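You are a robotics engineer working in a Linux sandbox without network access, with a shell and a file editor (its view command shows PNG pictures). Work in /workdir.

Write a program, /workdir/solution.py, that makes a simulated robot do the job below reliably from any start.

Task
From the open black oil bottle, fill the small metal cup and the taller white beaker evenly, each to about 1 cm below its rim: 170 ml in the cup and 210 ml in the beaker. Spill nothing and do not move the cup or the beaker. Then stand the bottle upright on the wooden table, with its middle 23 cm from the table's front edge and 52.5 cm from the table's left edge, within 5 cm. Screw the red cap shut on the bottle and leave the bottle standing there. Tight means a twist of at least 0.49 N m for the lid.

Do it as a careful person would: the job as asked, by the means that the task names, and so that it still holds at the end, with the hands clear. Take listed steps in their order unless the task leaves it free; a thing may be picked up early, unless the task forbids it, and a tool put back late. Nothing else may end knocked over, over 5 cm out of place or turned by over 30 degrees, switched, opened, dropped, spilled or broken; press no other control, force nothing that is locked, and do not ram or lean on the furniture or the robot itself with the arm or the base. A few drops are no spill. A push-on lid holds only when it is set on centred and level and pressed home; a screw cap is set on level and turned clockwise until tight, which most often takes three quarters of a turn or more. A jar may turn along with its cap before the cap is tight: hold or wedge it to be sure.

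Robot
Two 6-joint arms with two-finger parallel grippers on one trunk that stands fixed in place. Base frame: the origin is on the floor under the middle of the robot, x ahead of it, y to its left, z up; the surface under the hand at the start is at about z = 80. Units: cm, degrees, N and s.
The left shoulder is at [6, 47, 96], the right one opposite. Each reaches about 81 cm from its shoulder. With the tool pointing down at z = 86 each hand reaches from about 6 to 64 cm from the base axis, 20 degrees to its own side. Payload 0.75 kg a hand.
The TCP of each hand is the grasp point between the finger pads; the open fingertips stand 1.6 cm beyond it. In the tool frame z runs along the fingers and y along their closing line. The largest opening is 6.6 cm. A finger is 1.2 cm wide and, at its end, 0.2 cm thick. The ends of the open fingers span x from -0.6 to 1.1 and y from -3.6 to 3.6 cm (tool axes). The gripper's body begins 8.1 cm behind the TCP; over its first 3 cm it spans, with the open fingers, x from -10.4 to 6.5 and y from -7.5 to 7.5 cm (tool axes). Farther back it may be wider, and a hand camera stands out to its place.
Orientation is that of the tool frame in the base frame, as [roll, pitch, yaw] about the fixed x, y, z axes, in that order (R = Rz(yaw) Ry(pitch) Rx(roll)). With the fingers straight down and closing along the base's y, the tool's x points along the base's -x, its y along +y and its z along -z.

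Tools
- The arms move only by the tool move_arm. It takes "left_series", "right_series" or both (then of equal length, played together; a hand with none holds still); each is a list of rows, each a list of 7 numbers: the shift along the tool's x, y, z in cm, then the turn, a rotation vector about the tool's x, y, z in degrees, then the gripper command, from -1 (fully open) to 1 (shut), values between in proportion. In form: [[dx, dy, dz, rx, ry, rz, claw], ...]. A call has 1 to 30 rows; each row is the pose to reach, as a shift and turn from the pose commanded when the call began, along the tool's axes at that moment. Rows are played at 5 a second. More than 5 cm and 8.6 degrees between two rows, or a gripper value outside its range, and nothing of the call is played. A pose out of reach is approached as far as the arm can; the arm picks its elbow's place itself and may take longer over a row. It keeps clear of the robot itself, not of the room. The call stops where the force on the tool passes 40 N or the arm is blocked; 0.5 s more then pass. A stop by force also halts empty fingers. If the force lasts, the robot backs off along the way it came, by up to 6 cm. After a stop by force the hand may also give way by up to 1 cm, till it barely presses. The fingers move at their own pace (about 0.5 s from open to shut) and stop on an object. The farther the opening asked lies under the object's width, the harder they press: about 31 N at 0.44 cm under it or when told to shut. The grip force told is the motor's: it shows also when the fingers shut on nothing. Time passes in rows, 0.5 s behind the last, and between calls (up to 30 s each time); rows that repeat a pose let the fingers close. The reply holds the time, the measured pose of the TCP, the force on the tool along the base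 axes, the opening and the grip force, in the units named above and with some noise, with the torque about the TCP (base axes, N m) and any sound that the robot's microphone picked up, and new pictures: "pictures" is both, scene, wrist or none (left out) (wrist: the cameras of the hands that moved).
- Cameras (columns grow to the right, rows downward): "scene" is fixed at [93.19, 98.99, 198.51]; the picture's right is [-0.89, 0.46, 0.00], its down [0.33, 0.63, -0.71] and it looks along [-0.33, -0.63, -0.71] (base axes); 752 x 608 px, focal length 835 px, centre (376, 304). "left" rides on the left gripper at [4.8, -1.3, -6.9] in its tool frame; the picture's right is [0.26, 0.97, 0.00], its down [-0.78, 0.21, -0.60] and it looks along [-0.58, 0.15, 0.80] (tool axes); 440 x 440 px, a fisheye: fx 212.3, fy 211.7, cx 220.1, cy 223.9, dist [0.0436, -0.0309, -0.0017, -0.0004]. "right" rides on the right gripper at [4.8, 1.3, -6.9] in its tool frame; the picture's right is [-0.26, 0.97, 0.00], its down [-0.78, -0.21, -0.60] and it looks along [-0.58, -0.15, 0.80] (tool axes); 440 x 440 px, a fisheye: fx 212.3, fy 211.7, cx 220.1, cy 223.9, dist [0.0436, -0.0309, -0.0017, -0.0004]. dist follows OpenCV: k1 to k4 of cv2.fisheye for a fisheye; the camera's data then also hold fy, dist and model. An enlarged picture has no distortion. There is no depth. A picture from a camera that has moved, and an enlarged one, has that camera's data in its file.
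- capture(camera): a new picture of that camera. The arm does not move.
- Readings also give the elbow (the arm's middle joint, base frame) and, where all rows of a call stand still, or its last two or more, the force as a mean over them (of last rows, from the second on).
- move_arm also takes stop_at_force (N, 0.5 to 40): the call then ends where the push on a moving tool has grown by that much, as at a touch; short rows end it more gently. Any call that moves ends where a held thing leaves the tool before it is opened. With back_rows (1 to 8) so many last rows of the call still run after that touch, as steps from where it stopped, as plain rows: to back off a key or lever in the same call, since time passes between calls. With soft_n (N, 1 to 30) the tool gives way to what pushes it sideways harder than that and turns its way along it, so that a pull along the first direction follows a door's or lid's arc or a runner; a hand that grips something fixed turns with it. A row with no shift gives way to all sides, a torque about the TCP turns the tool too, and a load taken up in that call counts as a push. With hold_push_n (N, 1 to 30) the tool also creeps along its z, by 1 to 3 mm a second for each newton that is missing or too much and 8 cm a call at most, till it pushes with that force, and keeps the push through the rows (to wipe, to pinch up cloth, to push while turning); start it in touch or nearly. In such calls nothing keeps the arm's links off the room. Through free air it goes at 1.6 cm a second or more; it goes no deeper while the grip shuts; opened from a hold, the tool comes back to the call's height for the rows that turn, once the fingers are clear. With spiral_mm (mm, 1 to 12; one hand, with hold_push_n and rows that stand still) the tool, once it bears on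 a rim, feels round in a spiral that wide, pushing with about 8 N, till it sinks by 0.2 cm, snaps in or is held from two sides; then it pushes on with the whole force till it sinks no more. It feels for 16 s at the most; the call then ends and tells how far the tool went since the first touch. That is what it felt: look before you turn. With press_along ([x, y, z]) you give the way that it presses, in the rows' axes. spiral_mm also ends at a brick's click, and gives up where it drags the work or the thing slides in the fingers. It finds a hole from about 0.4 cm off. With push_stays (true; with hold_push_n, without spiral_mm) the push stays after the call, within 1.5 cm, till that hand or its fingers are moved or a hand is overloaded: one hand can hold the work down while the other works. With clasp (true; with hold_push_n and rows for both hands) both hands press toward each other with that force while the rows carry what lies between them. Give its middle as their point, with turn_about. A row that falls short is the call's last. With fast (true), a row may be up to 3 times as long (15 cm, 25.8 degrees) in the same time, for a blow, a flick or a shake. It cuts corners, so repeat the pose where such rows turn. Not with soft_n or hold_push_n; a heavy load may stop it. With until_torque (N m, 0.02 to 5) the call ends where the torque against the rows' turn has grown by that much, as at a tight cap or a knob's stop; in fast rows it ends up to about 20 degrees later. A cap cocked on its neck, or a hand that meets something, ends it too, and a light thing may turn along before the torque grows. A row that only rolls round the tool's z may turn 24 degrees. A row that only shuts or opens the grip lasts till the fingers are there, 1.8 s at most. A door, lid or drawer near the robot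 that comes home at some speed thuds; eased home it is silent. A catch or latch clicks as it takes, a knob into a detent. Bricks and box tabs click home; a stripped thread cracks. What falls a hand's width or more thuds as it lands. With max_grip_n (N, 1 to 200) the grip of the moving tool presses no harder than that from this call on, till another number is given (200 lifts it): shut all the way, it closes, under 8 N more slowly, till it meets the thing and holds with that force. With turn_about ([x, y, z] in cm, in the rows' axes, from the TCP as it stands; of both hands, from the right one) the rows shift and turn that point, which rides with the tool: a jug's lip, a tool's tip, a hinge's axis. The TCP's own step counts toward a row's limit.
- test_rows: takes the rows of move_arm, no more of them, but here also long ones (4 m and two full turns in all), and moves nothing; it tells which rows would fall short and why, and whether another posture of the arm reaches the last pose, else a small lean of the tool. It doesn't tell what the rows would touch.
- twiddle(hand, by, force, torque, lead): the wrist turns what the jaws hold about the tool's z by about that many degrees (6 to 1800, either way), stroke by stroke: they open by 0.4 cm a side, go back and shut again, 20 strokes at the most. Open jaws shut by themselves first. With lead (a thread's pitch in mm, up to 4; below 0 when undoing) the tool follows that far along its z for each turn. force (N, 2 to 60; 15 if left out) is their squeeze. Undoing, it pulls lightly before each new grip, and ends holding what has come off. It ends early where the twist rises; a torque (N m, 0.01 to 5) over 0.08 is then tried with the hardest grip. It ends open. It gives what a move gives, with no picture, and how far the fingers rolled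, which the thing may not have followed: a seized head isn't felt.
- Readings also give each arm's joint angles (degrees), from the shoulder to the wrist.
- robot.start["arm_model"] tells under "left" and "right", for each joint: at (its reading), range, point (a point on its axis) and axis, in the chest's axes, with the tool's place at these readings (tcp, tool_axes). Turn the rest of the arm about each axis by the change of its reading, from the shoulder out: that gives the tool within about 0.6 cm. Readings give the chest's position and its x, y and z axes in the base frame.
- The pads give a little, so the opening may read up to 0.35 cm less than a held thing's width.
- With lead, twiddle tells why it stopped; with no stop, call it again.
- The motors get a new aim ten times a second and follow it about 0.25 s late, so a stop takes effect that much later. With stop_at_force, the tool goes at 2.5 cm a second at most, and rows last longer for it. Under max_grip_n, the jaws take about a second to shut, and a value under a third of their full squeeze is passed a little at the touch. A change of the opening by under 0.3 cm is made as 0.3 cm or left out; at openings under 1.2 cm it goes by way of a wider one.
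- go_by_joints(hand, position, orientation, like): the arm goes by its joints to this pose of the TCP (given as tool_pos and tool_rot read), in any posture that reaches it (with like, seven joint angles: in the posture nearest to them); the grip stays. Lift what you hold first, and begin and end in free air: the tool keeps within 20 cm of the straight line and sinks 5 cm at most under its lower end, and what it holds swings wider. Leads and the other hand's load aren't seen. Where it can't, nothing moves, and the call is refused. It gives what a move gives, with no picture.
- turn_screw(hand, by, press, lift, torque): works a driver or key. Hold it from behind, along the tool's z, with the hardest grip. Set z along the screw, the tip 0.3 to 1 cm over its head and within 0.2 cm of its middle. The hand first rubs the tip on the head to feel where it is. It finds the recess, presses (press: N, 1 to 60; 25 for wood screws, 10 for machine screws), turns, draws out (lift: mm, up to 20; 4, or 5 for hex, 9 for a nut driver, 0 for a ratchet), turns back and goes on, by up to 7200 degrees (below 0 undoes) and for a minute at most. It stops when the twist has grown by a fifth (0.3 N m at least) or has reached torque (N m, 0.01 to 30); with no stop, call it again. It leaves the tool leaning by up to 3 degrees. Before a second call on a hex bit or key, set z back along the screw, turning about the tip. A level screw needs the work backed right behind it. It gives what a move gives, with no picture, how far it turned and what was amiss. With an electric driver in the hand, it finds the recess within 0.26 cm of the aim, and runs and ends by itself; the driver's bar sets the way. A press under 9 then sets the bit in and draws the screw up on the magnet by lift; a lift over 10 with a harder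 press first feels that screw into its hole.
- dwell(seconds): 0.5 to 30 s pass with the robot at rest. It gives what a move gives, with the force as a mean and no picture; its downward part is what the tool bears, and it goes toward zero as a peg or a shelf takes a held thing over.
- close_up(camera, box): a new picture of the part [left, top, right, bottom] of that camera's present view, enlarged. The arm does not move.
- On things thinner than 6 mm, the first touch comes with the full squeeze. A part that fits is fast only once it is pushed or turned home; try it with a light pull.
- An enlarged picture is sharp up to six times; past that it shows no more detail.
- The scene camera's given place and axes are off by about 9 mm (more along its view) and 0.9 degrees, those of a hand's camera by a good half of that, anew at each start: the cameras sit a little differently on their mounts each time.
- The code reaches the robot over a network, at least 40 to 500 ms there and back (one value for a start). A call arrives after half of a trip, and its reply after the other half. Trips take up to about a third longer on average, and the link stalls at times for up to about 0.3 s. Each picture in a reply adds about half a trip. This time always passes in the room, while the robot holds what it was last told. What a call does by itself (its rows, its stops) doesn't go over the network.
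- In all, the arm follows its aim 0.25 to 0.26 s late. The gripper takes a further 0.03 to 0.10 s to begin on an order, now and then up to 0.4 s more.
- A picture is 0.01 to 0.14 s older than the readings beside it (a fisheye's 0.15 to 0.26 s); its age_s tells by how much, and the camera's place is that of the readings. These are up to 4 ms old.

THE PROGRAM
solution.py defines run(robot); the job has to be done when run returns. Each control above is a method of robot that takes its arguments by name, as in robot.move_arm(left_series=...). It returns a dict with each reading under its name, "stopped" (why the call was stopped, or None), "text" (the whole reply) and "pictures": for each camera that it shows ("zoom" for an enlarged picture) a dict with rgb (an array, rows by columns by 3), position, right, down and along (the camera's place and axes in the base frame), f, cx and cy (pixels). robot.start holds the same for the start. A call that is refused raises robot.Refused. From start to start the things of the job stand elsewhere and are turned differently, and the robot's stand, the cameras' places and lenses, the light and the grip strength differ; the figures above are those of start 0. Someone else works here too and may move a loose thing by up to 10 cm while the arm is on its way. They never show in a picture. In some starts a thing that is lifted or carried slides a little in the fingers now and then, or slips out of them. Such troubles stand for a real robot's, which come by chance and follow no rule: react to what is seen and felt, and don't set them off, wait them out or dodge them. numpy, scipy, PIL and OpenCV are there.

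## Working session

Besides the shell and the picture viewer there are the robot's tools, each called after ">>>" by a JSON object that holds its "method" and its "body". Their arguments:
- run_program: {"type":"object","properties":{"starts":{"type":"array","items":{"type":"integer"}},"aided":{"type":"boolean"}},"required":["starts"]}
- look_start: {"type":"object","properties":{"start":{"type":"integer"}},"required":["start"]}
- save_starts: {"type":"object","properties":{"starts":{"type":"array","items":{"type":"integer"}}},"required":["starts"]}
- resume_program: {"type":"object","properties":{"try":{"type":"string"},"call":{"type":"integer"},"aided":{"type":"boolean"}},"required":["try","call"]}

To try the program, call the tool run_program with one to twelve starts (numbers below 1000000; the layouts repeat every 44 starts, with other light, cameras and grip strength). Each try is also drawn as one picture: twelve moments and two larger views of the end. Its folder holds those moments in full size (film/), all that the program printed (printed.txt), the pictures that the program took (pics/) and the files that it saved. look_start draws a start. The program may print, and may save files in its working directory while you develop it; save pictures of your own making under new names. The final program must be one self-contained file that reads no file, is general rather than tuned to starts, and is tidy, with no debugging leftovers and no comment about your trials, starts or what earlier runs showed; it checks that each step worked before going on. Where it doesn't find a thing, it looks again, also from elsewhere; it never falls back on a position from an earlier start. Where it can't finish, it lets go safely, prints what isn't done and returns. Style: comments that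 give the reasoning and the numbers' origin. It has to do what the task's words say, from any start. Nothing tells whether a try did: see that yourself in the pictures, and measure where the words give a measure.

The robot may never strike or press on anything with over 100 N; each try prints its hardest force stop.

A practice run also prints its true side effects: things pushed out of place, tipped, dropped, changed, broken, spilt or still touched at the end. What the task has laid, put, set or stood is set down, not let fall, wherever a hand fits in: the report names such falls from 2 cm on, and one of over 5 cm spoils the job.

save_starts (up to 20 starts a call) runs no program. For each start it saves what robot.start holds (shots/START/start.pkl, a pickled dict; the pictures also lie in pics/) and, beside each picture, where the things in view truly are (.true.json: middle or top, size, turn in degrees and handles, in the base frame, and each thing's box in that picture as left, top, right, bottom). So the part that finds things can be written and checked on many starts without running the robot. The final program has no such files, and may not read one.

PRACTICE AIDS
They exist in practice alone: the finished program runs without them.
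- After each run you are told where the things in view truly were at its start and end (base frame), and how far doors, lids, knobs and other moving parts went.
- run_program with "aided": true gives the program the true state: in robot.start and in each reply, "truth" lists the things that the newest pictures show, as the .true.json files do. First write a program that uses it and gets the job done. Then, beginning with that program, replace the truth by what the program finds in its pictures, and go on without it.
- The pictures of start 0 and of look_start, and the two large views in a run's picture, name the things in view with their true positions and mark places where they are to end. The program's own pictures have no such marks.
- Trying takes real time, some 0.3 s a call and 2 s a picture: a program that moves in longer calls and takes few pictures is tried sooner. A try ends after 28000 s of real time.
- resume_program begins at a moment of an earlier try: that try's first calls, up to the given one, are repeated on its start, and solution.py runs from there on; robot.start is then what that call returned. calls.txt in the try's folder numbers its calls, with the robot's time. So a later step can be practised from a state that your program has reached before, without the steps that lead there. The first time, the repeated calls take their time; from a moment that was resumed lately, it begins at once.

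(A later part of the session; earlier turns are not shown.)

```bash
cd /workdir && cat src/j_plan.py src/k_choose.py
```

```text
# ---------------------------------------------------------------------------------------------
# Ways through the room
# ---------------------------------------------------------------------------------------------

PLATFORM_X, PLATFORM_Z = 18.5, 83.8     # front edge and top of the robot's own platform
JOINT_WEIGHTS = np.array([1.6, 1.6, 1.2, 0.6, 0.8, 0.4])    # roughly how far each joint throws the hand


def effort(a, b):
    return float(np.linalg.norm((b - a) * JOINT_WEIGHTS))


def between(a, b, step=4.0):
    """Postures from just after a up to b, on a straight line of the joints."""
    n = max(1, math.ceil(np.abs((b - a) * JOINT_WEIGHTS).max() / step))
    return [a + (b - a) * (i + 1) / n for i in range(n)]


class Space:
    """The room as one arm meets it. load is a thing in the fingers with its pose in the tool's frame.
    places puts things elsewhere (None: out of the way), and other replaces the other arm's balls."""

    def __init__(self, scene, hand, opening=FULL_OPENING, load=None, places=None, other=None):
        self.kin, self.opening, self.load = hand.kin, opening, load
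        self.weight = load[0].weight if load else 0.0
        self.places = {t: t.T for t in scene.standing()} | (places or {})
        self.places = {t: T for t, T in self.places.items() if T is not None}
        self.other = scene.rig.other(hand).balls() if other is None else other
        # A thing that hasn't been found might stand anywhere.
        self.floor = TABLE_Z + max([0.0] + [t.shape.height for t in scene.things[:3] if t.T is None])
        self.back = scene.table[0, 3] + TABLE_DEPTH / 2 + 8.0       # a wall stands behind the table

    def balls(self, q):
        balls = body_balls(self.kin, q, self.opening)[2:]
        if self.load:
            thing, grasp = self.load
            return np.concatenate([balls, placed(self.kin.chain(q)[2] @ grasp, thing.balls)])
        return balls

    def gaps(self, balls):
        """The distance of each ball from everything in the way."""
        p = balls[:, :3]
        foot = np.hypot(*(p[:, :2] - self.kin.shoulder[:2]).T)
        base = np.hypot(np.maximum(foot - 9.0, 0), np.maximum(p[:, 2] - 100.0, 0))
        base[:3] = np.inf
        d = [p[:, 2] - self.floor, self.back - p[:, 0], p[:, 0] + 12.0, base,
             np.hypot(np.maximum(p[:, 0] - PLATFORM_X, 0), np.maximum(p[:, 2] - PLATFORM_Z, 0))]
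        d += [thing.distance(p, T) for thing, T in self.places.items()]
        if len(self.other):
            d.append((cdist(p, self.other[:, :3]) - self.other[:, 3]).min(1) - 1.0)
        return np.min(d, axis=0) - balls[:, 3]

    def nearest_thing(self, q):
        balls = self.balls(q)
        return min([99.0] + [(t.distance(balls[:, :3], T) - balls[:, 3]).min() for t, T in self.places.items()])

    def room(self, q):
        balls = self.balls(q)
        own = (cdist(balls[12:, :3], balls[:4, :3]) - balls[12:, 3:] - balls[:4, 3]).min()
        return min(self.gaps(balls).min(), own)

    def overload(self, q):
        return self.kin.burden(q, self.weight) - EASY_BURDEN

    def strain(self, path):
        """What a path's grade loses by coming near the limit of the shoulder's strength."""
        return 3.0 * max(0.0, max(map(self.overload, path)) + 0.05)

    def paths(self, poses, need, margin=3.0):
        """Each way for the arm to follow the poses with need cm of room and margin degrees from its
        limits, with a grade up to 1 for how much it has of both and how little it is strained."""
        for q in self.kin.solve(poses[0]):
            path = self.kin.follow(q, poses)
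            if path and (spare := min(map(self.kin.margin, path))) > margin:
                if (room := min(map(self.room, path))) > need:
                    yield path, min(1.0, spare / 20.0, room / 3.5) - self.strain(path)

    def allows(self, q, need):
        if min((q - self.kin.low).min(), (self.kin.high - q).min()) < 1.0:
            return False
        if self.load and self.load[0].shape is BOTTLE:  # open: it stays within 25 degrees of upright
            if (self.kin.chain(q)[2] @ self.load[1])[2, 2] < 0.9:
                return False
        return self.room(q) >= need

    def stopovers(self, a, b, count):
        """Postures to go by: the tool between both ends, but higher and scattered."""
        rng, A, B = np.random.default_rng(0), self.kin.chain(a)[2], self.kin.chain(b)[2]
        for i in range(count):
            t = rng.choice([0.0, 1.0, rng.uniform()])
            T = shifted(blend(A, B, t), [*rng.normal(0, 2 + 12 * i / count, 2), rng.uniform(0, 25)])
            T = turned(T, [0, 0, rng.normal(0, 40 * i / count)], T[:3, 3])
            yield from self.kin.solve(T)
            if not self.load:
                yield a + t * (b - a) + rng.normal([0, -25, 0, 0, 0, 0], [10, 15, 20, 20, 20, 20])

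    def route(self, a, b, need=3.0, count=60):
        """Postures from a to b that keep need cm from everything (less near an end that has less),
        or None. Shortest way over scattered stopovers; a leg is checked only when it is wanted."""
        ends = [(self.kin.chain(q)[2][:3, 3], self.room(q)) for q in (a, b)]
        heaviest = max(0.0, self.overload(a), self.overload(b)) + 0.02

        def free(q):
            tool = self.kin.chain(q)[2][:3, 3]
            rooms = [room - 0.2 + 0.15 * np.linalg.norm(tool - p) for p, room in ends]
            return self.overload(q) < heaviest and self.allows(q, min([need] + rooms))

        if all(map(free, between(a, b))):
            return between(a, b)
        nodes = np.array([a, b] + [q for q in self.stopovers(a, b, count) if free(q)])
        cost = cdist(*[nodes * JOINT_WEIGHTS] * 2) + 5.0
        cost[0, 1] = cost[1, 0] = np.inf
        checked = set()
        for _ in range(3 * count):
            length, before = dijkstra(cost, indices=1, return_predecessors=True)
            if not np.isfinite(length[0]):
                break
            way = [0]
            while way[-1] != 1:
                way.append(before[way[-1]])
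            for i, j in zip(way, way[1:]):
                if (i, j) not in checked and not all(map(free, between(nodes[i], nodes[j]))):
                    cost[i, j] = cost[j, i] = np.inf
                    break
                checked.add((i, j))
            else:
                return [q for i, j in zip(way, way[1:]) for q in between(nodes[i], nodes[j])]
        return None


def in_sight(eye, points, balls):
    """The share of the points that no ball hides from the eye."""
    to, at = points - eye, balls[:, :3] - eye
    along = np.clip(to @ at.T / (to * to).sum(1)[:, None], 0.0, 1.0)
    miss = np.linalg.norm(along[..., None] * to[:, None] - at, axis=2)
    return float((miss > balls[:, 3]).all(1).mean())


# ---------------------------------------------------------------------------------------------
# Choosing grasps and postures. The right arm pours and holds the bottle, since the cup and the
# beaker stand on its side; the left one brings the cap.
# ---------------------------------------------------------------------------------------------

PADS = np.array([0.3, 0.0, 1.0])    # where the fingers bear on a thing, in the tool's frame
BODY_WIDTH, NECK_WIDTH, CAP_WIDTH = 5.75, 3.3, 3.85     # as the opening reads on them
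# Holds across the bottle's flat sides, as (pitch, height): over its middle, so that its weight
# doesn't twist it in the fingers, and high enough for the hand to clear the table while pouring.
BODY_HOLDS = [(10.0, 11.0), (0.0, 12.5), (20.0, 12.5)]
# Leaning, the hand reaches farther than straight down; under 38 degrees its camera meets the table.
CAP_PITCHES = (55.0, 45.0, 65.0, 38.0)
CAP_HOLD = 1.3      # the pads' height on the cap, which leaves the fingertips 0.5 cm over the table
NOBODY = np.zeros((0, 4))


class Grasp:
    """A way to take a thing: tool is the hand's pose in the thing's frame, and the hand comes in
    along the thing-frame vector entry."""

    def __init__(self, az, pitch, height, width, entry=None):
        R = tool_axes(az, pitch)
        self.hold, self.width = (pitch, height), width
        self.tool = pose(R, height * UP - R @ PADS)
        self.entry = 7.0 * R[:, 2] - UP if entry is None else entry

    def poses(self, T, lift=4.0):
        """From the lifted pose down to the grasp and out again."""
        at = T @ self.tool
        return [shifted(at, lift * UP), at] + line(at, shifted(at, -T[:3, :3] @ self.entry), 4.0)

    def clears(self, thing):
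        balls = placed(self.tool, GRIPPER_BALLS)
        return (thing.distance(balls[:, :3], np.eye(4)) - balls[:, 3]).min() > 0.0


def body_grasps(holds):
    return [Grasp(az, pitch, height, BODY_WIDTH, 10.5 * heading(az) - UP)
            for pitch, height in holds for az in (0.0, 180.0)]


def neck_grasps():
    return [Grasp(az, pitch, 20.7, NECK_WIDTH) for pitch in (50.0, 30.0) for az in range(0, 360, 20)]


def cap_grasps(pitch):
    return [Grasp(az, pitch, CAP_HOLD, CAP_WIDTH) for az in range(0, 360, 15)]


def reachable(scene, hand, thing, T, grasps, other=None):
    """(grade, grasp, postures along its poses) for the grasps that fit a thing at T, best first."""
    space = Space(scene, hand, places={thing: None}, other=other)
    space.weight, found = thing.weight, []
    if thing is scene.cap:      # the fingertips and the camera must come close to the table
        space.floor = TABLE_Z - 3.0
    for grasp in grasps:
        if grasp.clears(thing):
            found += [(grade - effort(hand.joints, path[-1]) / 1000, grasp, path)
                      for path, grade in space.paths(grasp.poses(T), 1.2)]
    return sorted(found, key=lambda f: -f[0])


class Pour:
    """The bottle tilted over a flat side, its lip above a vessel and its stream toward azimuth way.
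    side says which flat side goes down."""

    TILTS = np.arange(0.0, 116.0, 5.0)
    SHORT = 0.7     # the stream lands 0.3 to 1.3 cm ahead of the lip at the flow used here

    def __init__(self, vessel, way, side):
        self.top, self.way, self.side = vessel.top, way, side
        self.heights = self.path = self.strain = None

    def bottle(self, tilt, height):
        R = rot_z(self.way) @ rot_y(tilt) @ rot_z(-90.0 * self.side)
        lip = self.top + height * UP - self.SHORT * heading(self.way)
        return pose(R, lip - R @ [0.0, 1.55 * self.side, NECK_TOP])

    def poses(self, space):
        """The hand's poses at TILTS, with the lip as low as leaves room around hand and bottle."""
        thing, grasp = space.load
        balls = np.concatenate([placed(inverse(grasp), hand_balls(BODY_WIDTH)), thing.balls])
        height, heights = 2.5, []
        for tilt in self.TILTS[::-1]:
            need = np.interp(tilt, [45.0, 80.0], [4.0, 1.7])    # more while the move is fast
            for _ in range(25):
                lack = need - space.gaps(placed(self.bottle(tilt, height), balls)).min()
                if lack < 0.05:
                    break
                height += max(lack, 0.2)
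            heights.append(height)
        # Upward steps are spread over the tilts before them, which keeps the path smooth.
        heights = np.array(heights[::-1])
        self.heights = np.maximum(heights, ndimage.uniform_filter1d(heights, 3, mode="nearest"))
        return [self.bottle(t, h) @ inverse(grasp) for t, h in zip(self.TILTS, self.heights)]

    def posture(self, tilt):
        return np.array([np.interp(tilt, self.TILTS, column) for column in np.array(self.path).T])

    def seen_from(self, eye, space):
        """How much shows of the far wall where the level will stand, and of the bottle's shoulders."""
        top = self.top
        if eye[2] - top[2] < 0.55 * np.linalg.norm((eye - top)[:2]):     # too flat to look in
            return 0.0
        far = azimuth(top - eye)
        wall = np.array([top + 3.0 * heading(far + a) - UP for a in range(-70, 71, 10)])
        shares = []
        for tilt in (80.0, 100.0):
            q = self.posture(tilt)
            arm = body_balls(space.kin, q, BODY_WIDTH)
            B = space.kin.chain(q)[2] @ space.load[1]
            neck = apply(B, [[x, 0.0, z] for x, z in ((-5, 15), (-3, 18), (0, 19), (0, 21), (3, 18), (5, 15))])
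            shares += [in_sight(eye, wall, np.concatenate([arm, placed(B, BOTTLE_BALLS)]) + [0, 0, 0, 0.4]),
                       in_sight(eye, neck, arm)]
        return min(shares)


def pours(scene, vessel, grasp, poured=0.0):
    """(grade, pour, share the scene camera sees) for the ways to pour into a vessel, best first;
    poured is how much will have left the bottle by then."""
    hand, found = scene.rig.right, []
    space = Space(scene, hand, BODY_WIDTH, (scene.bottle, grasp), {scene.bottle: None}, NOBODY)
    space.weight -= OIL_DENSITY * poured
    for way in range(0, 360, 15):
        for side in (1, -1):
            trial = Pour(vessel, way, side)
            if not hand.kin.solve(trial.bottle(90.0, 3.0) @ inverse(grasp)):
                continue
            poses = trial.poses(space)
            drop = np.interp(85.0, Pour.TILTS, trial.heights)
            for path, _ in space.paths(poses, 1.2) if drop < 6.0 else []:
                pour = copy.copy(trial)
                pour.path, pour.strain = path, space.strain(path)
                seen = pour.seen_from(scene.camera[:3, 3], space)
                spare = min(map(hand.kin.margin, path))
                grade = min(1.0, spare / 15.0) + min(seen, 0.7) - 0.15 * drop - 2.0 * pour.strain
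                found.append((grade - effort(hand.joints, path[0]) / 1000, pour, seen))
    return sorted(found, key=lambda f: -f[0])


def cap_hold(place, az, pitch):
    """The hand's pose with the pads on a cap that sits on the bottle standing at place."""
    return shifted(Grasp(az, pitch, SEATED + CAP_HOLD, CAP_WIDTH).tool, place)


def best_stroke(scene, place, pitch, holder):
    """The widest clockwise stroke of the left hand round a bottle standing at place, as its
    postures 7.5 degrees apart; holder is the right arm's balls."""
    hand = scene.rig.left
    space = Space(scene, hand, FULL_OPENING, places={scene.bottle: None, scene.cap: None}, other=holder)
    middle, best = azimuth(place - hand.kin.shoulder), []
    for branch in (0, 1):
        run = []
        for az in middle + np.arange(75.0, -76.0, -7.5):
            T = cap_hold(place, az, pitch)
            # It must also reach 4 cm higher, where it comes from and goes to.
            q, above = hand.kin.solve(T), hand.kin.solve(shifted(T, 4.0 * UP))
            if q and above and hand.kin.margin(q[branch]) > 4.0 and space.room(q[branch]) > 1.0:
                joined = run and np.abs(q[branch] - run[-1]).max() < 25.0
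                run = (run if joined else []) + [q[branch]]
            else:
                run = []
            best = max(best, run, key=len)
    spare = max(0, len(best) - 12) // 2     # 90 degrees are enough; keep the middle
    return best[spare:spare + 13]


class Stand:
    """A way to stand the bottle: its pose, the right arm's postures down to it, and the pitch with
    which the left hand then brings the cap. It keeps one pitch from the table to the neck, so
    that the cap arrives level."""

    def __init__(self, T, path, pitch):
        self.T, self.path, self.pitch = T, path, pitch


def set_downs(scene, grasp, place):
    """(grade, the bottle's pose, postures down to it) for standing the held bottle at a place."""
    hand, found = scene.rig.right, []
    space = Space(scene, hand, places={scene.bottle: None, scene.cap: None}, other=NOBODY)
    back = unit(inverse(grasp)[:3, 2] * [1, 1, 0])
    for yaw in range(0, 360, 15):
        B = pose(rot_z(yaw), place)
        at, balls = B @ inverse(grasp), placed(B, BOTTLE_BALLS)
        if all((t.distance(balls[:, :3], T) - balls[:, 3]).min() > 1.5 for t, T in space.places.items()):
            out = shifted(at, UP - 9.0 * B[:3, :3] @ back)
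            poses = [shifted(at, 11.0 * UP), shifted(at, 4.0 * UP), at, blend(at, out, 0.5), out]
            found += [(grade - effort(hand.joints, path[0]) / 1000, B, path[:3])
                      for path, grade in space.paths(poses, 1.2)]
    return sorted(found, key=lambda f: -f[0])


def stands(scene, grasp, pitches):
    """(grade up to 1, stand) for standing the bottle so that the right hand can keep hold while the
    left screws the cap on; best first. The places lie within 3.3 cm of the goal, of the 5 allowed,
    and the nearest good one ends the search."""
    found = []
    for off in (0.0, 1.2, 2.3, 3.3):
        cost = 0.02 * off ** 2
        for place in [scene.goal + off * heading(a) for a in range(0, 360, 45 if off else 360)]:
            for grade, B, path in set_downs(scene, grasp, place)[:3]:
                holder = body_balls(scene.rig.right.kin, path[-1], BODY_WIDTH)
                for pitch in pitches:
                    span = 7.5 * (len(best_stroke(scene, place, pitch, holder)) - 1)
                    if span >= 30.0:
                        ease = min(grade + 0.5, span / 60.0, 1.0) - cost
                        found.append((ease, Stand(B, path, pitch)))
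                        if ease > 0.95 - cost:
                            return sorted(found, key=lambda f: -f[0])
        if found and max(f[0] for f in found) > 0.85 - cost:
            break
    return sorted(found, key=lambda f: -f[0])


def pouring_order(scene):
    """The cup first, unless it stands so far out that the full bottle would strain the shoulder."""
    options = pours(scene, scene.cup, inverse(body_grasps(BODY_HOLDS)[0].tool))
    easy = options and options[0][1].strain < 0.1
    return [scene.cup, scene.beaker] if easy else [scene.beaker, scene.cup]


def hold_grade(scene, hold, vessels):
    """How well the right hand can pour into the vessels and stand the bottle with this hold."""
    grasp = inverse(body_grasps([hold])[0].tool)
    plans = [pours(scene, vessel, grasp, sum(v.wanted - v.filled for v in vessels[:i]))
             for i, vessel in enumerate(vessels)] + [stands(scene, grasp, CAP_PITCHES)]
    return min(min(options[0][0], 1.0) if options else -9.0 for options in plans)


def handovers(scene, holds):
    """(grade, hand, grasp, postures, new pose) for setting the bottle where the right hand can take
    it by the body; best first. It is carried just above the table, so the way must be free."""
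    rig, bottle = scene.rig, scene.bottle
    grasps = [(hand, *way) for hand in rig.hands if not hand.held for way in
              reachable(scene, hand, bottle, bottle.T, body_grasps(BODY_HOLDS[:1]) + neck_grasps(), NOBODY)]
    others, targets = [t for t in scene.standing() if t is not bottle], []
    yaw = azimuth(bottle.T[:3, 0])
    for place in bottle.place + grid(np.arange(-25.0, 26.0, 5.0), np.arange(-20.0, 21.0, 5.0), 0.0).reshape(-1, 3):
        if (np.abs(place - scene.table[:3, 3])[:2] < [TABLE_DEPTH / 2 - 9, TABLE_WIDTH / 2 - 9]).all():
            for skew in (-60, -30, 0, 30, 60):
                turn = wrap(azimuth(place - rig.right.kin.shoulder) + skew - yaw, 180.0)
                cost = np.linalg.norm(place - bottle.place) / 40 + abs(turn) / 200
                targets.append((cost, pose(rot_z(yaw + turn), place)))
    found = []
    for cost, B in sorted(targets, key=lambda t: t[0]):
        if found and 2.0 - cost < found[0][0]:
            break
        way = [bottle.T] + line(bottle.T, B, 3.0, 10.0)
        rooms = [min([9.0] + [(t.distance(apply(T, BOTTLE_BALLS[:, :3]), t.T) - BOTTLE_BALLS[:, 3]).min()
                              for t in others]) for T in way]
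        if rooms[-1] < 2.5 or min(rooms) < min(2.0, rooms[0] - 0.3):
            continue
        takes = reachable(scene, rig.right, bottle, B, body_grasps(holds), NOBODY)
        for hand, grade, grasp, path in grasps if takes else []:
            poses = [shifted(T, 1.5 * UP) @ grasp.tool for T in way] + grasp.poses(B)[1:]
            carry = hand.kin.follow(path[1], poses)
            if carry is None or (spare := min(map(hand.kin.margin, carry))) < 3.0:
                continue
            # A bottle that slides a little is still held by its body, but not by its neck.
            grade = min(grade + 0.3, spare / 12.0, 0.8) + 0.2 * (grasp.width == BODY_WIDTH)
            grade += min(takes[0][0] + 0.2, 1.0) - cost
            space = Space(scene, hand, places={bottle: None}, other=NOBODY)
            space.weight = bottle.weight
            if space.strain(carry) > max(0.15, space.strain(carry[:1]) + 0.03):
                continue
            if (not found or grade > found[0][0] - 0.1) and min(map(space.room, carry)) > 1.5:
                found = sorted(found + [(grade, hand, grasp, path, B)], key=lambda f: -f[0])
    return found
```

```bash
cd /workdir && cat src/l_work.py
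```

```text
# ---------------------------------------------------------------------------------------------
# Going, looking, taking and setting down
# ---------------------------------------------------------------------------------------------

def attempt(step, *arguments, tries=6):
    """Does a step, anew after each setback. A step plans from whatever state it finds."""
    for _ in range(tries):
        try:
            return step(*arguments)
        except Setback as setback:
            why = setback
            log('SETBACK', step.__name__, why)  #DBG
    raise Unfinished(str(why))


def watch(scene, view=None):
    if moved := scene.update(view):
        raise Setback(f"the {moved[0].name} is not where it was")


def go_along(hand, path, **options):
    if stopped := hand.drive(path, **options):
        raise Setback(f"the {hand.side} arm stopped: {stopped}")
    check_hold(hand)
    if gap(hand.pose, hand.kin.chain(path[-1])[2])[0] > 4.0:
        raise Setback(f"the {hand.side} arm doesn't get where it should go")


def travel(scene, hand, postures):
    """Goes to the first of the postures to which there is a way, and returns its number. Things
    may be moved meanwhile, so it looks after each leg, and legs are short near the things."""
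    space = Space(scene, hand, hand.opening, hand.held and (hand.held, hand.grasp))
    for number, goal in enumerate(postures):
        if way := space.route(hand.joints, goal):
            break
    else:
        raise Setback(f"the {hand.side} arm finds no way")
    log('travel', hand.side, number, len(way), goal.round())  #DBG
    hand.touching = False
    while way:
        hand.synchronise()
        tools = np.array([hand.kin.chain(q)[2][:3, 3] for q in [hand.joints] + way])
        length = np.cumsum(np.linalg.norm(np.diff(tools, axis=0), axis=1))
        near = np.array([space.nearest_thing(q) for q in way]) < 10.0
        n = max(1, int(np.argmax(np.append((length > 14.0) & near, True))))
        go_along(hand, way[:n])
        way = way[n:]
        watch(scene)
    return number


def park(scene, hand):
    """Takes a hand, with what it holds, to its own side, where it hides least from the scene camera."""
    rig, options = scene.rig, []
    space = Space(scene, hand, hand.opening, hand.held and (hand.held, hand.grasp))
    sights = np.array([apply(t.T, t.shape.middle) for t in scene.standing()] + [scene.goal + 20.0 * UP]
                      + list(apply(scene.table, grid([-22, 0, 20], [-35, -20, -5, 10], 3.0)).reshape(-1, 3)))
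    for outward in (-20.0, 5.0, 30.0):
        az = outward * np.sign(hand.kin.shoulder[1])
        R = tool_axes(az, 70.0)
        if hand.held:
            R = rot_z(az - azimuth(hand.pose[:3, 2])) @ hand.pose[:3, :3]
        T = pose(R, hand.kin.shoulder + 27.0 * heading(az) + 40.0 * UP + hand.kin.hand * R[:, 2] * [1, 1, 1])
        for (q,), _ in space.paths([T], 2.0):
            seen = in_sight(scene.camera[:3, 3], sights, space.balls(q))
            options.append((seen - abs(outward - 5.0) / 500 - effort(hand.joints, q) / 5000, q))
    postures = [q for _, q in sorted(options, key=lambda o: -o[0])]
    if not postures or effort(hand.joints, postures[0]) > 10.0:
        travel(scene, hand, postures)


def lookouts(scene, hand, target, other=None):
    """(grade, posture) from which a hand's camera has a point in view beyond the fingers."""
    space, found = Space(scene, hand, other=other), []
    for pitch, distance in ((75, 30), (60, 22), (60, 34), (45, 28), (45, 42)):
        for skew in (0, -35, 35, -70, 70):
            R = tool_axes(azimuth(target - hand.kin.shoulder) + skew, pitch)
            found += [(grade - effort(hand.joints, q) / 500, q)
                      for (q,), grade in space.paths([pose(R, target - distance * R[:, 2])], 4.0)]
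    return sorted(found, key=lambda f: -f[0])


def look_at(scene, hand, target):
    """Takes a hand to where it sees a point, and calibrates it there. Returns whether it could."""
    postures = [q for _, q in lookouts(scene, hand, target)[:4]]
    if postures:
        travel(scene, hand, postures)
    return bool(postures) and scene.fix(hand)


def locate(scene, needed):
    """Sees to it that the places of the needed things are known: by the scene camera, then with
    the arms out of its way, then by the hands' cameras from several sides."""
    def lost():
        return [t for t in needed if t.T is None]

    scene.update()
    hands = [h for h in scene.rig.hands[::-1] if not h.touching]
    for hand in hands:
        if lost():
            park(scene, hand)
    spots = apply(scene.table, [[-18, 5, 0], [-15, -25, 0], [10, -20, 0], [8, 8, 0]])
    for hand in hands:
        if lost() and not hand.held:
            for spot in spots:
                if lost() and look_at(scene, hand, spot):
                    scene.update(scene.view(hand))
            park(scene, hand)
    if lost():
        raise Unfinished(f"the {lost()[0].name} is not to be seen standing on the table")


def survey(scene):
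    """Finds the table and the things, and calibrates the arms."""
    rig = scene.rig
    for hand in rig.hands:
        hand.synchronise((0.0, 4.0, 8.0))
        any(scene.fit_mount(hand) for _ in range(3))
    if not scene.find_table():      # the arms may hide it: draw them up and back
        for hand in rig.hands:
            hand.jump(np.array([0.0, -35.0, 100.0, 0.0, 90.0, 0.0]))
        if not scene.find_table():
            raise Unfinished("the table is not to be seen")
    scene.update()
    for hand in rig.hands:
        spots = (scene.goal + [0, y, 0] for y in (0.0, -15.0, 15.0))
        if not scene.fix(hand) and not any(attempt(look_at, scene, hand, spot) for spot in spots):
            raise Unfinished(f"the {hand.side} hand's camera doesn't make out the table")


def sight(scene, hand, thing):
    """Where a standing thing is by the hand's own camera, which is what counts for that hand."""
    scene.fix(hand)
    view = scene.view(hand)
    if thing.round:
        view = scene.close_view(view, thing, thing.T, 0.6)
    else:
        scene.hide_things(view, thing, thing.T)
    T, seen = scene.fit(view, thing, thing.T, 0.5, 2.5)
    log('sight', thing.name, round(seen.match, 2), round(seen.shown, 2), (T - thing.T)[:2, 3].round(2), round(gap(T, thing.T)[1], 1))  #DBG
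    if seen.match < 0.5 or seen.shown < 0.25 or gap(T, thing.T)[0] > 1.5:
        thing.T = None
        raise Setback(f"the {hand.side} hand doesn't see the {thing.name} where it was")
    return T


def lift_height(hand, q):
    """How high to lift a thing off the table. What the shoulder can't lift is only eased, and slides."""
    return np.interp(hand.kin.burden(q, hand.load) - EASY_BURDEN, [0.0, 0.08], [2.0, 0.5])


def take(scene, hand, thing, ways, lift=True):
    """Takes a standing thing by the first of the ways (grade, grasp, postures) that can be reached,
    and lifts it a little."""
    if hand.claw != OPEN:
        hand.grip(OPEN, 2)
    grasp = ways[travel(scene, hand, [path[-1] for _, _, path in ways])][1]
    T = sight(scene, hand, thing)
    at, entry = T @ grasp.tool, T[:3, :3] @ grasp.entry
    hand.settle(shifted(at, -0.8 * entry))
    watch(scene)
    stopped = hand.move(at, speed=5.0) or hand.settle(at, 0.2)
    st(hand, 'at', thing)  #DBG
    if not stopped:
        hand.grip(SHUT, 4)
    st(hand, 'shut', thing)  #DBG
    if stopped or abs(hand.opening - grasp.width) > 0.45:
        release(hand, entry)
        thing.T = None
        raise Setback(f"the fingers did not close well on the {thing.name}")
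    # Closing centres the thing between the pads and squares it to them; the rest stays as it was.
    off = inverse(hand.pose) @ at
    hand.hold(thing, pose(rot_y(vec_of(off[:3, :3])[1]), off[:3, 3] * [1, 0, 1]) @ inverse(grasp.tool))
    if lift:
        height = lift_height(hand, hand.joints)
        for _ in range(3):
            if hand.move(shifted(at, height * UP), speed=3.0) or hand.pose[2, 3] > at[2, 3] + height - 0.7:
                break
    st(hand, 'lifted', thing)  #DBG
    check_hold(hand)


def check_hold(hand):
    if hand.held and hand.opening < hand.width - 0.6:
        thing = hand.let_go()
        thing.T = None
        raise Setback(f"the {thing.name} slipped out of the fingers")


def check_grasp(scene, hand):
    """Looks how the held thing lies in the fingers now."""
    check_hold(hand)
    T = hand.pose @ hand.grasp
    view = scene.rig.zoom(scene.view(), hand.held.corners(T), 0.15)
    scene.hide_arms(view, apply(T, hand.held.shape.middle), loads=False)
    scene.hide_things(view, hand.held, T)
    scene.track(hand, view)
    log('track', DBG['track'])  #DBG


def release(hand, entry=None):
    """Opens the hand and draws it back, the way it came in or else along its fingers."""
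    hand.touching = True
    here = hand.pose
    hand.let_go()
    entry = 9.0 * here[:3, 2] - UP if entry is None else entry
    out = hand.kin.follow(hand.joints, line(here, shifted(here, -entry), 1.0))
    out = out or hand.kin.follow(hand.joints, line(here, shifted(here, 5.0 * UP), 1.0))
    if out:
        hand.drive(out, speed=5.0)
    hand.touching = False


def set_down(scene, hand, T):
    """Stands the held thing at T, from a little above it, and opens the hand."""
    thing, above = hand.held, shifted(T @ inverse(hand.grasp), 1.2 * UP)
    hand.move(above, speed=5.0)
    hand.settle(above, 0.3)
    check_hold(hand)
    sunk = hand.lower(above, 4.0, 0.9)
    st(hand, f'down {sunk:.2f}', thing)  #DBG
    if sunk > 3.8:
        hand.touching = False
        raise Setback(f"the {thing.name} doesn't meet the table")
    hand.let_go()
    thing.T = T


def put_down(scene, hand, near):
    """Stands what a hand holds on the free spot of the table that is nearest to a point."""
    thing = hand.held
    space = Space(scene, hand, hand.opening, (thing, hand.grasp))
    spots = apply(scene.table, grid(np.arange(-22, 23, 5.5), np.arange(-44, 45, 5.5), 0.0)).reshape(-1, 3)
    for place in sorted([near, *spots], key=lambda p: np.linalg.norm(p - near)):
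        options = [(grade - effort(hand.joints, path[0]) / 1000, T, path[0])
                   for T in (pose(rot_z(yaw), place) for yaw in range(0, 360, 20))
                   for path, grade in space.paths([shifted(T, h * UP) @ inverse(hand.grasp) for h in (8, 3)], 2.0)]
        if options := sorted((o for o in options if o[0] > 0.3), key=lambda o: -o[0])[:4]:
            T = options[travel(scene, hand, [q for _, _, q in options])][1]
            if thing is scene.bottle:
                check_grasp(scene, hand)
            set_down(scene, hand, T)
            release(hand)
            return
    raise Unfinished(f"there is no free spot for the {thing.name}")


def shift_bottle(scene, holds):
    """Sets the bottle where the right hand can take it by one of the holds."""
    bottle = scene.bottle
    options = handovers(scene, holds)
    if not options:
        raise Unfinished("no hand finds a way to take the bottle")
    grade, hand, grasp, path, B = options[0]
    log('handover', round(grade, 2), hand.side, grasp.hold, B[:2, 3], azimuth(B[:3, 0]))  #DBG
    park(scene, scene.rig.other(hand))
    take(scene, hand, bottle, [(grade, grasp, path)])
    for _ in range(6):      # at full reach the joints' friction can pass for a touch and stop the arm
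        tools = [shifted(T, (TABLE_Z - T[2, 3]) * UP) @ inverse(hand.grasp)
                 for T in line(hand.pose @ hand.grasp, B, 1.0, 2.0)]
        low = hand.kin.follow(hand.joints, tools) or []
        carry = hand.kin.follow(hand.joints, [shifted(T, lift_height(hand, q) * UP) for T, q in zip(tools, low)])
        if not carry or not hand.drive(carry, speed=6.0, spin=20.0):
            break
    st(hand, 'carried', bottle)  #DBG
    check_grasp(scene, hand)
    here = hand.pose @ hand.grasp
    B = pose(rot_z(azimuth(here[:3, 0])), [*here[:2, 3], TABLE_Z])
    set_down(scene, hand, B)
    release(hand, B[:3, :3] @ grasp.entry)
    if hand is scene.rig.left:
        park(scene, hand)
    bottle.T = None


def hold_bottle(scene, vessels):
    """Gets the bottle into the right hand, by a hold that serves for these vessels and for standing it."""
    left, hand, bottle = scene.rig.left, scene.rig.right, scene.bottle
    for carrier in scene.rig.hands:
        check_hold(carrier)
        if carrier.held is bottle:
            slid, swung = gap(inverse(carrier.taken), inverse(carrier.grasp))
            if carrier is left or abs(carrier.width - BODY_WIDTH) > 0.45 or slid > 2.5 or swung > 15.0:
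                put_down(scene, carrier, bottle.place)
    for shifts in range(4):
        if hand.held:
            return
        locate(scene, [bottle, scene.cup, scene.beaker])
        grades = {hold: hold_grade(scene, hold, vessels) for hold in BODY_HOLDS}
        holds = [hold for hold in BODY_HOLDS if grades[hold] > max(-2.0, max(grades.values()) - 0.2)]
        if not holds:
            raise Unfinished("the right arm can't reach to pour or to stand the bottle")
        ways = reachable(scene, hand, bottle, bottle.T, body_grasps(holds), NOBODY)
        ways = sorted((way for way in ways if way[0] > (-1.0 if shifts > 1 else 0.2)
                       and hand.kin.burden(way[2][0], bottle.weight) < EASY_BURDEN + 0.03),
                      key=lambda way: -grades[way[1].hold] - 0.5 * way[0])
        log('holds', {k: round(v, 2) for k, v in grades.items()}, [(round(w[0], 2), w[1].hold) for w in ways])  #DBG
        if ways:
            park(scene, left)
            take(scene, hand, bottle, ways[:4])
        else:
            locate(scene, [thing for thing in scene.things if thing is not left.held])
            shift_bottle(scene, holds)
    if not hand.held:
        raise Unfinished("the right hand finds no way to take the bottle")
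```

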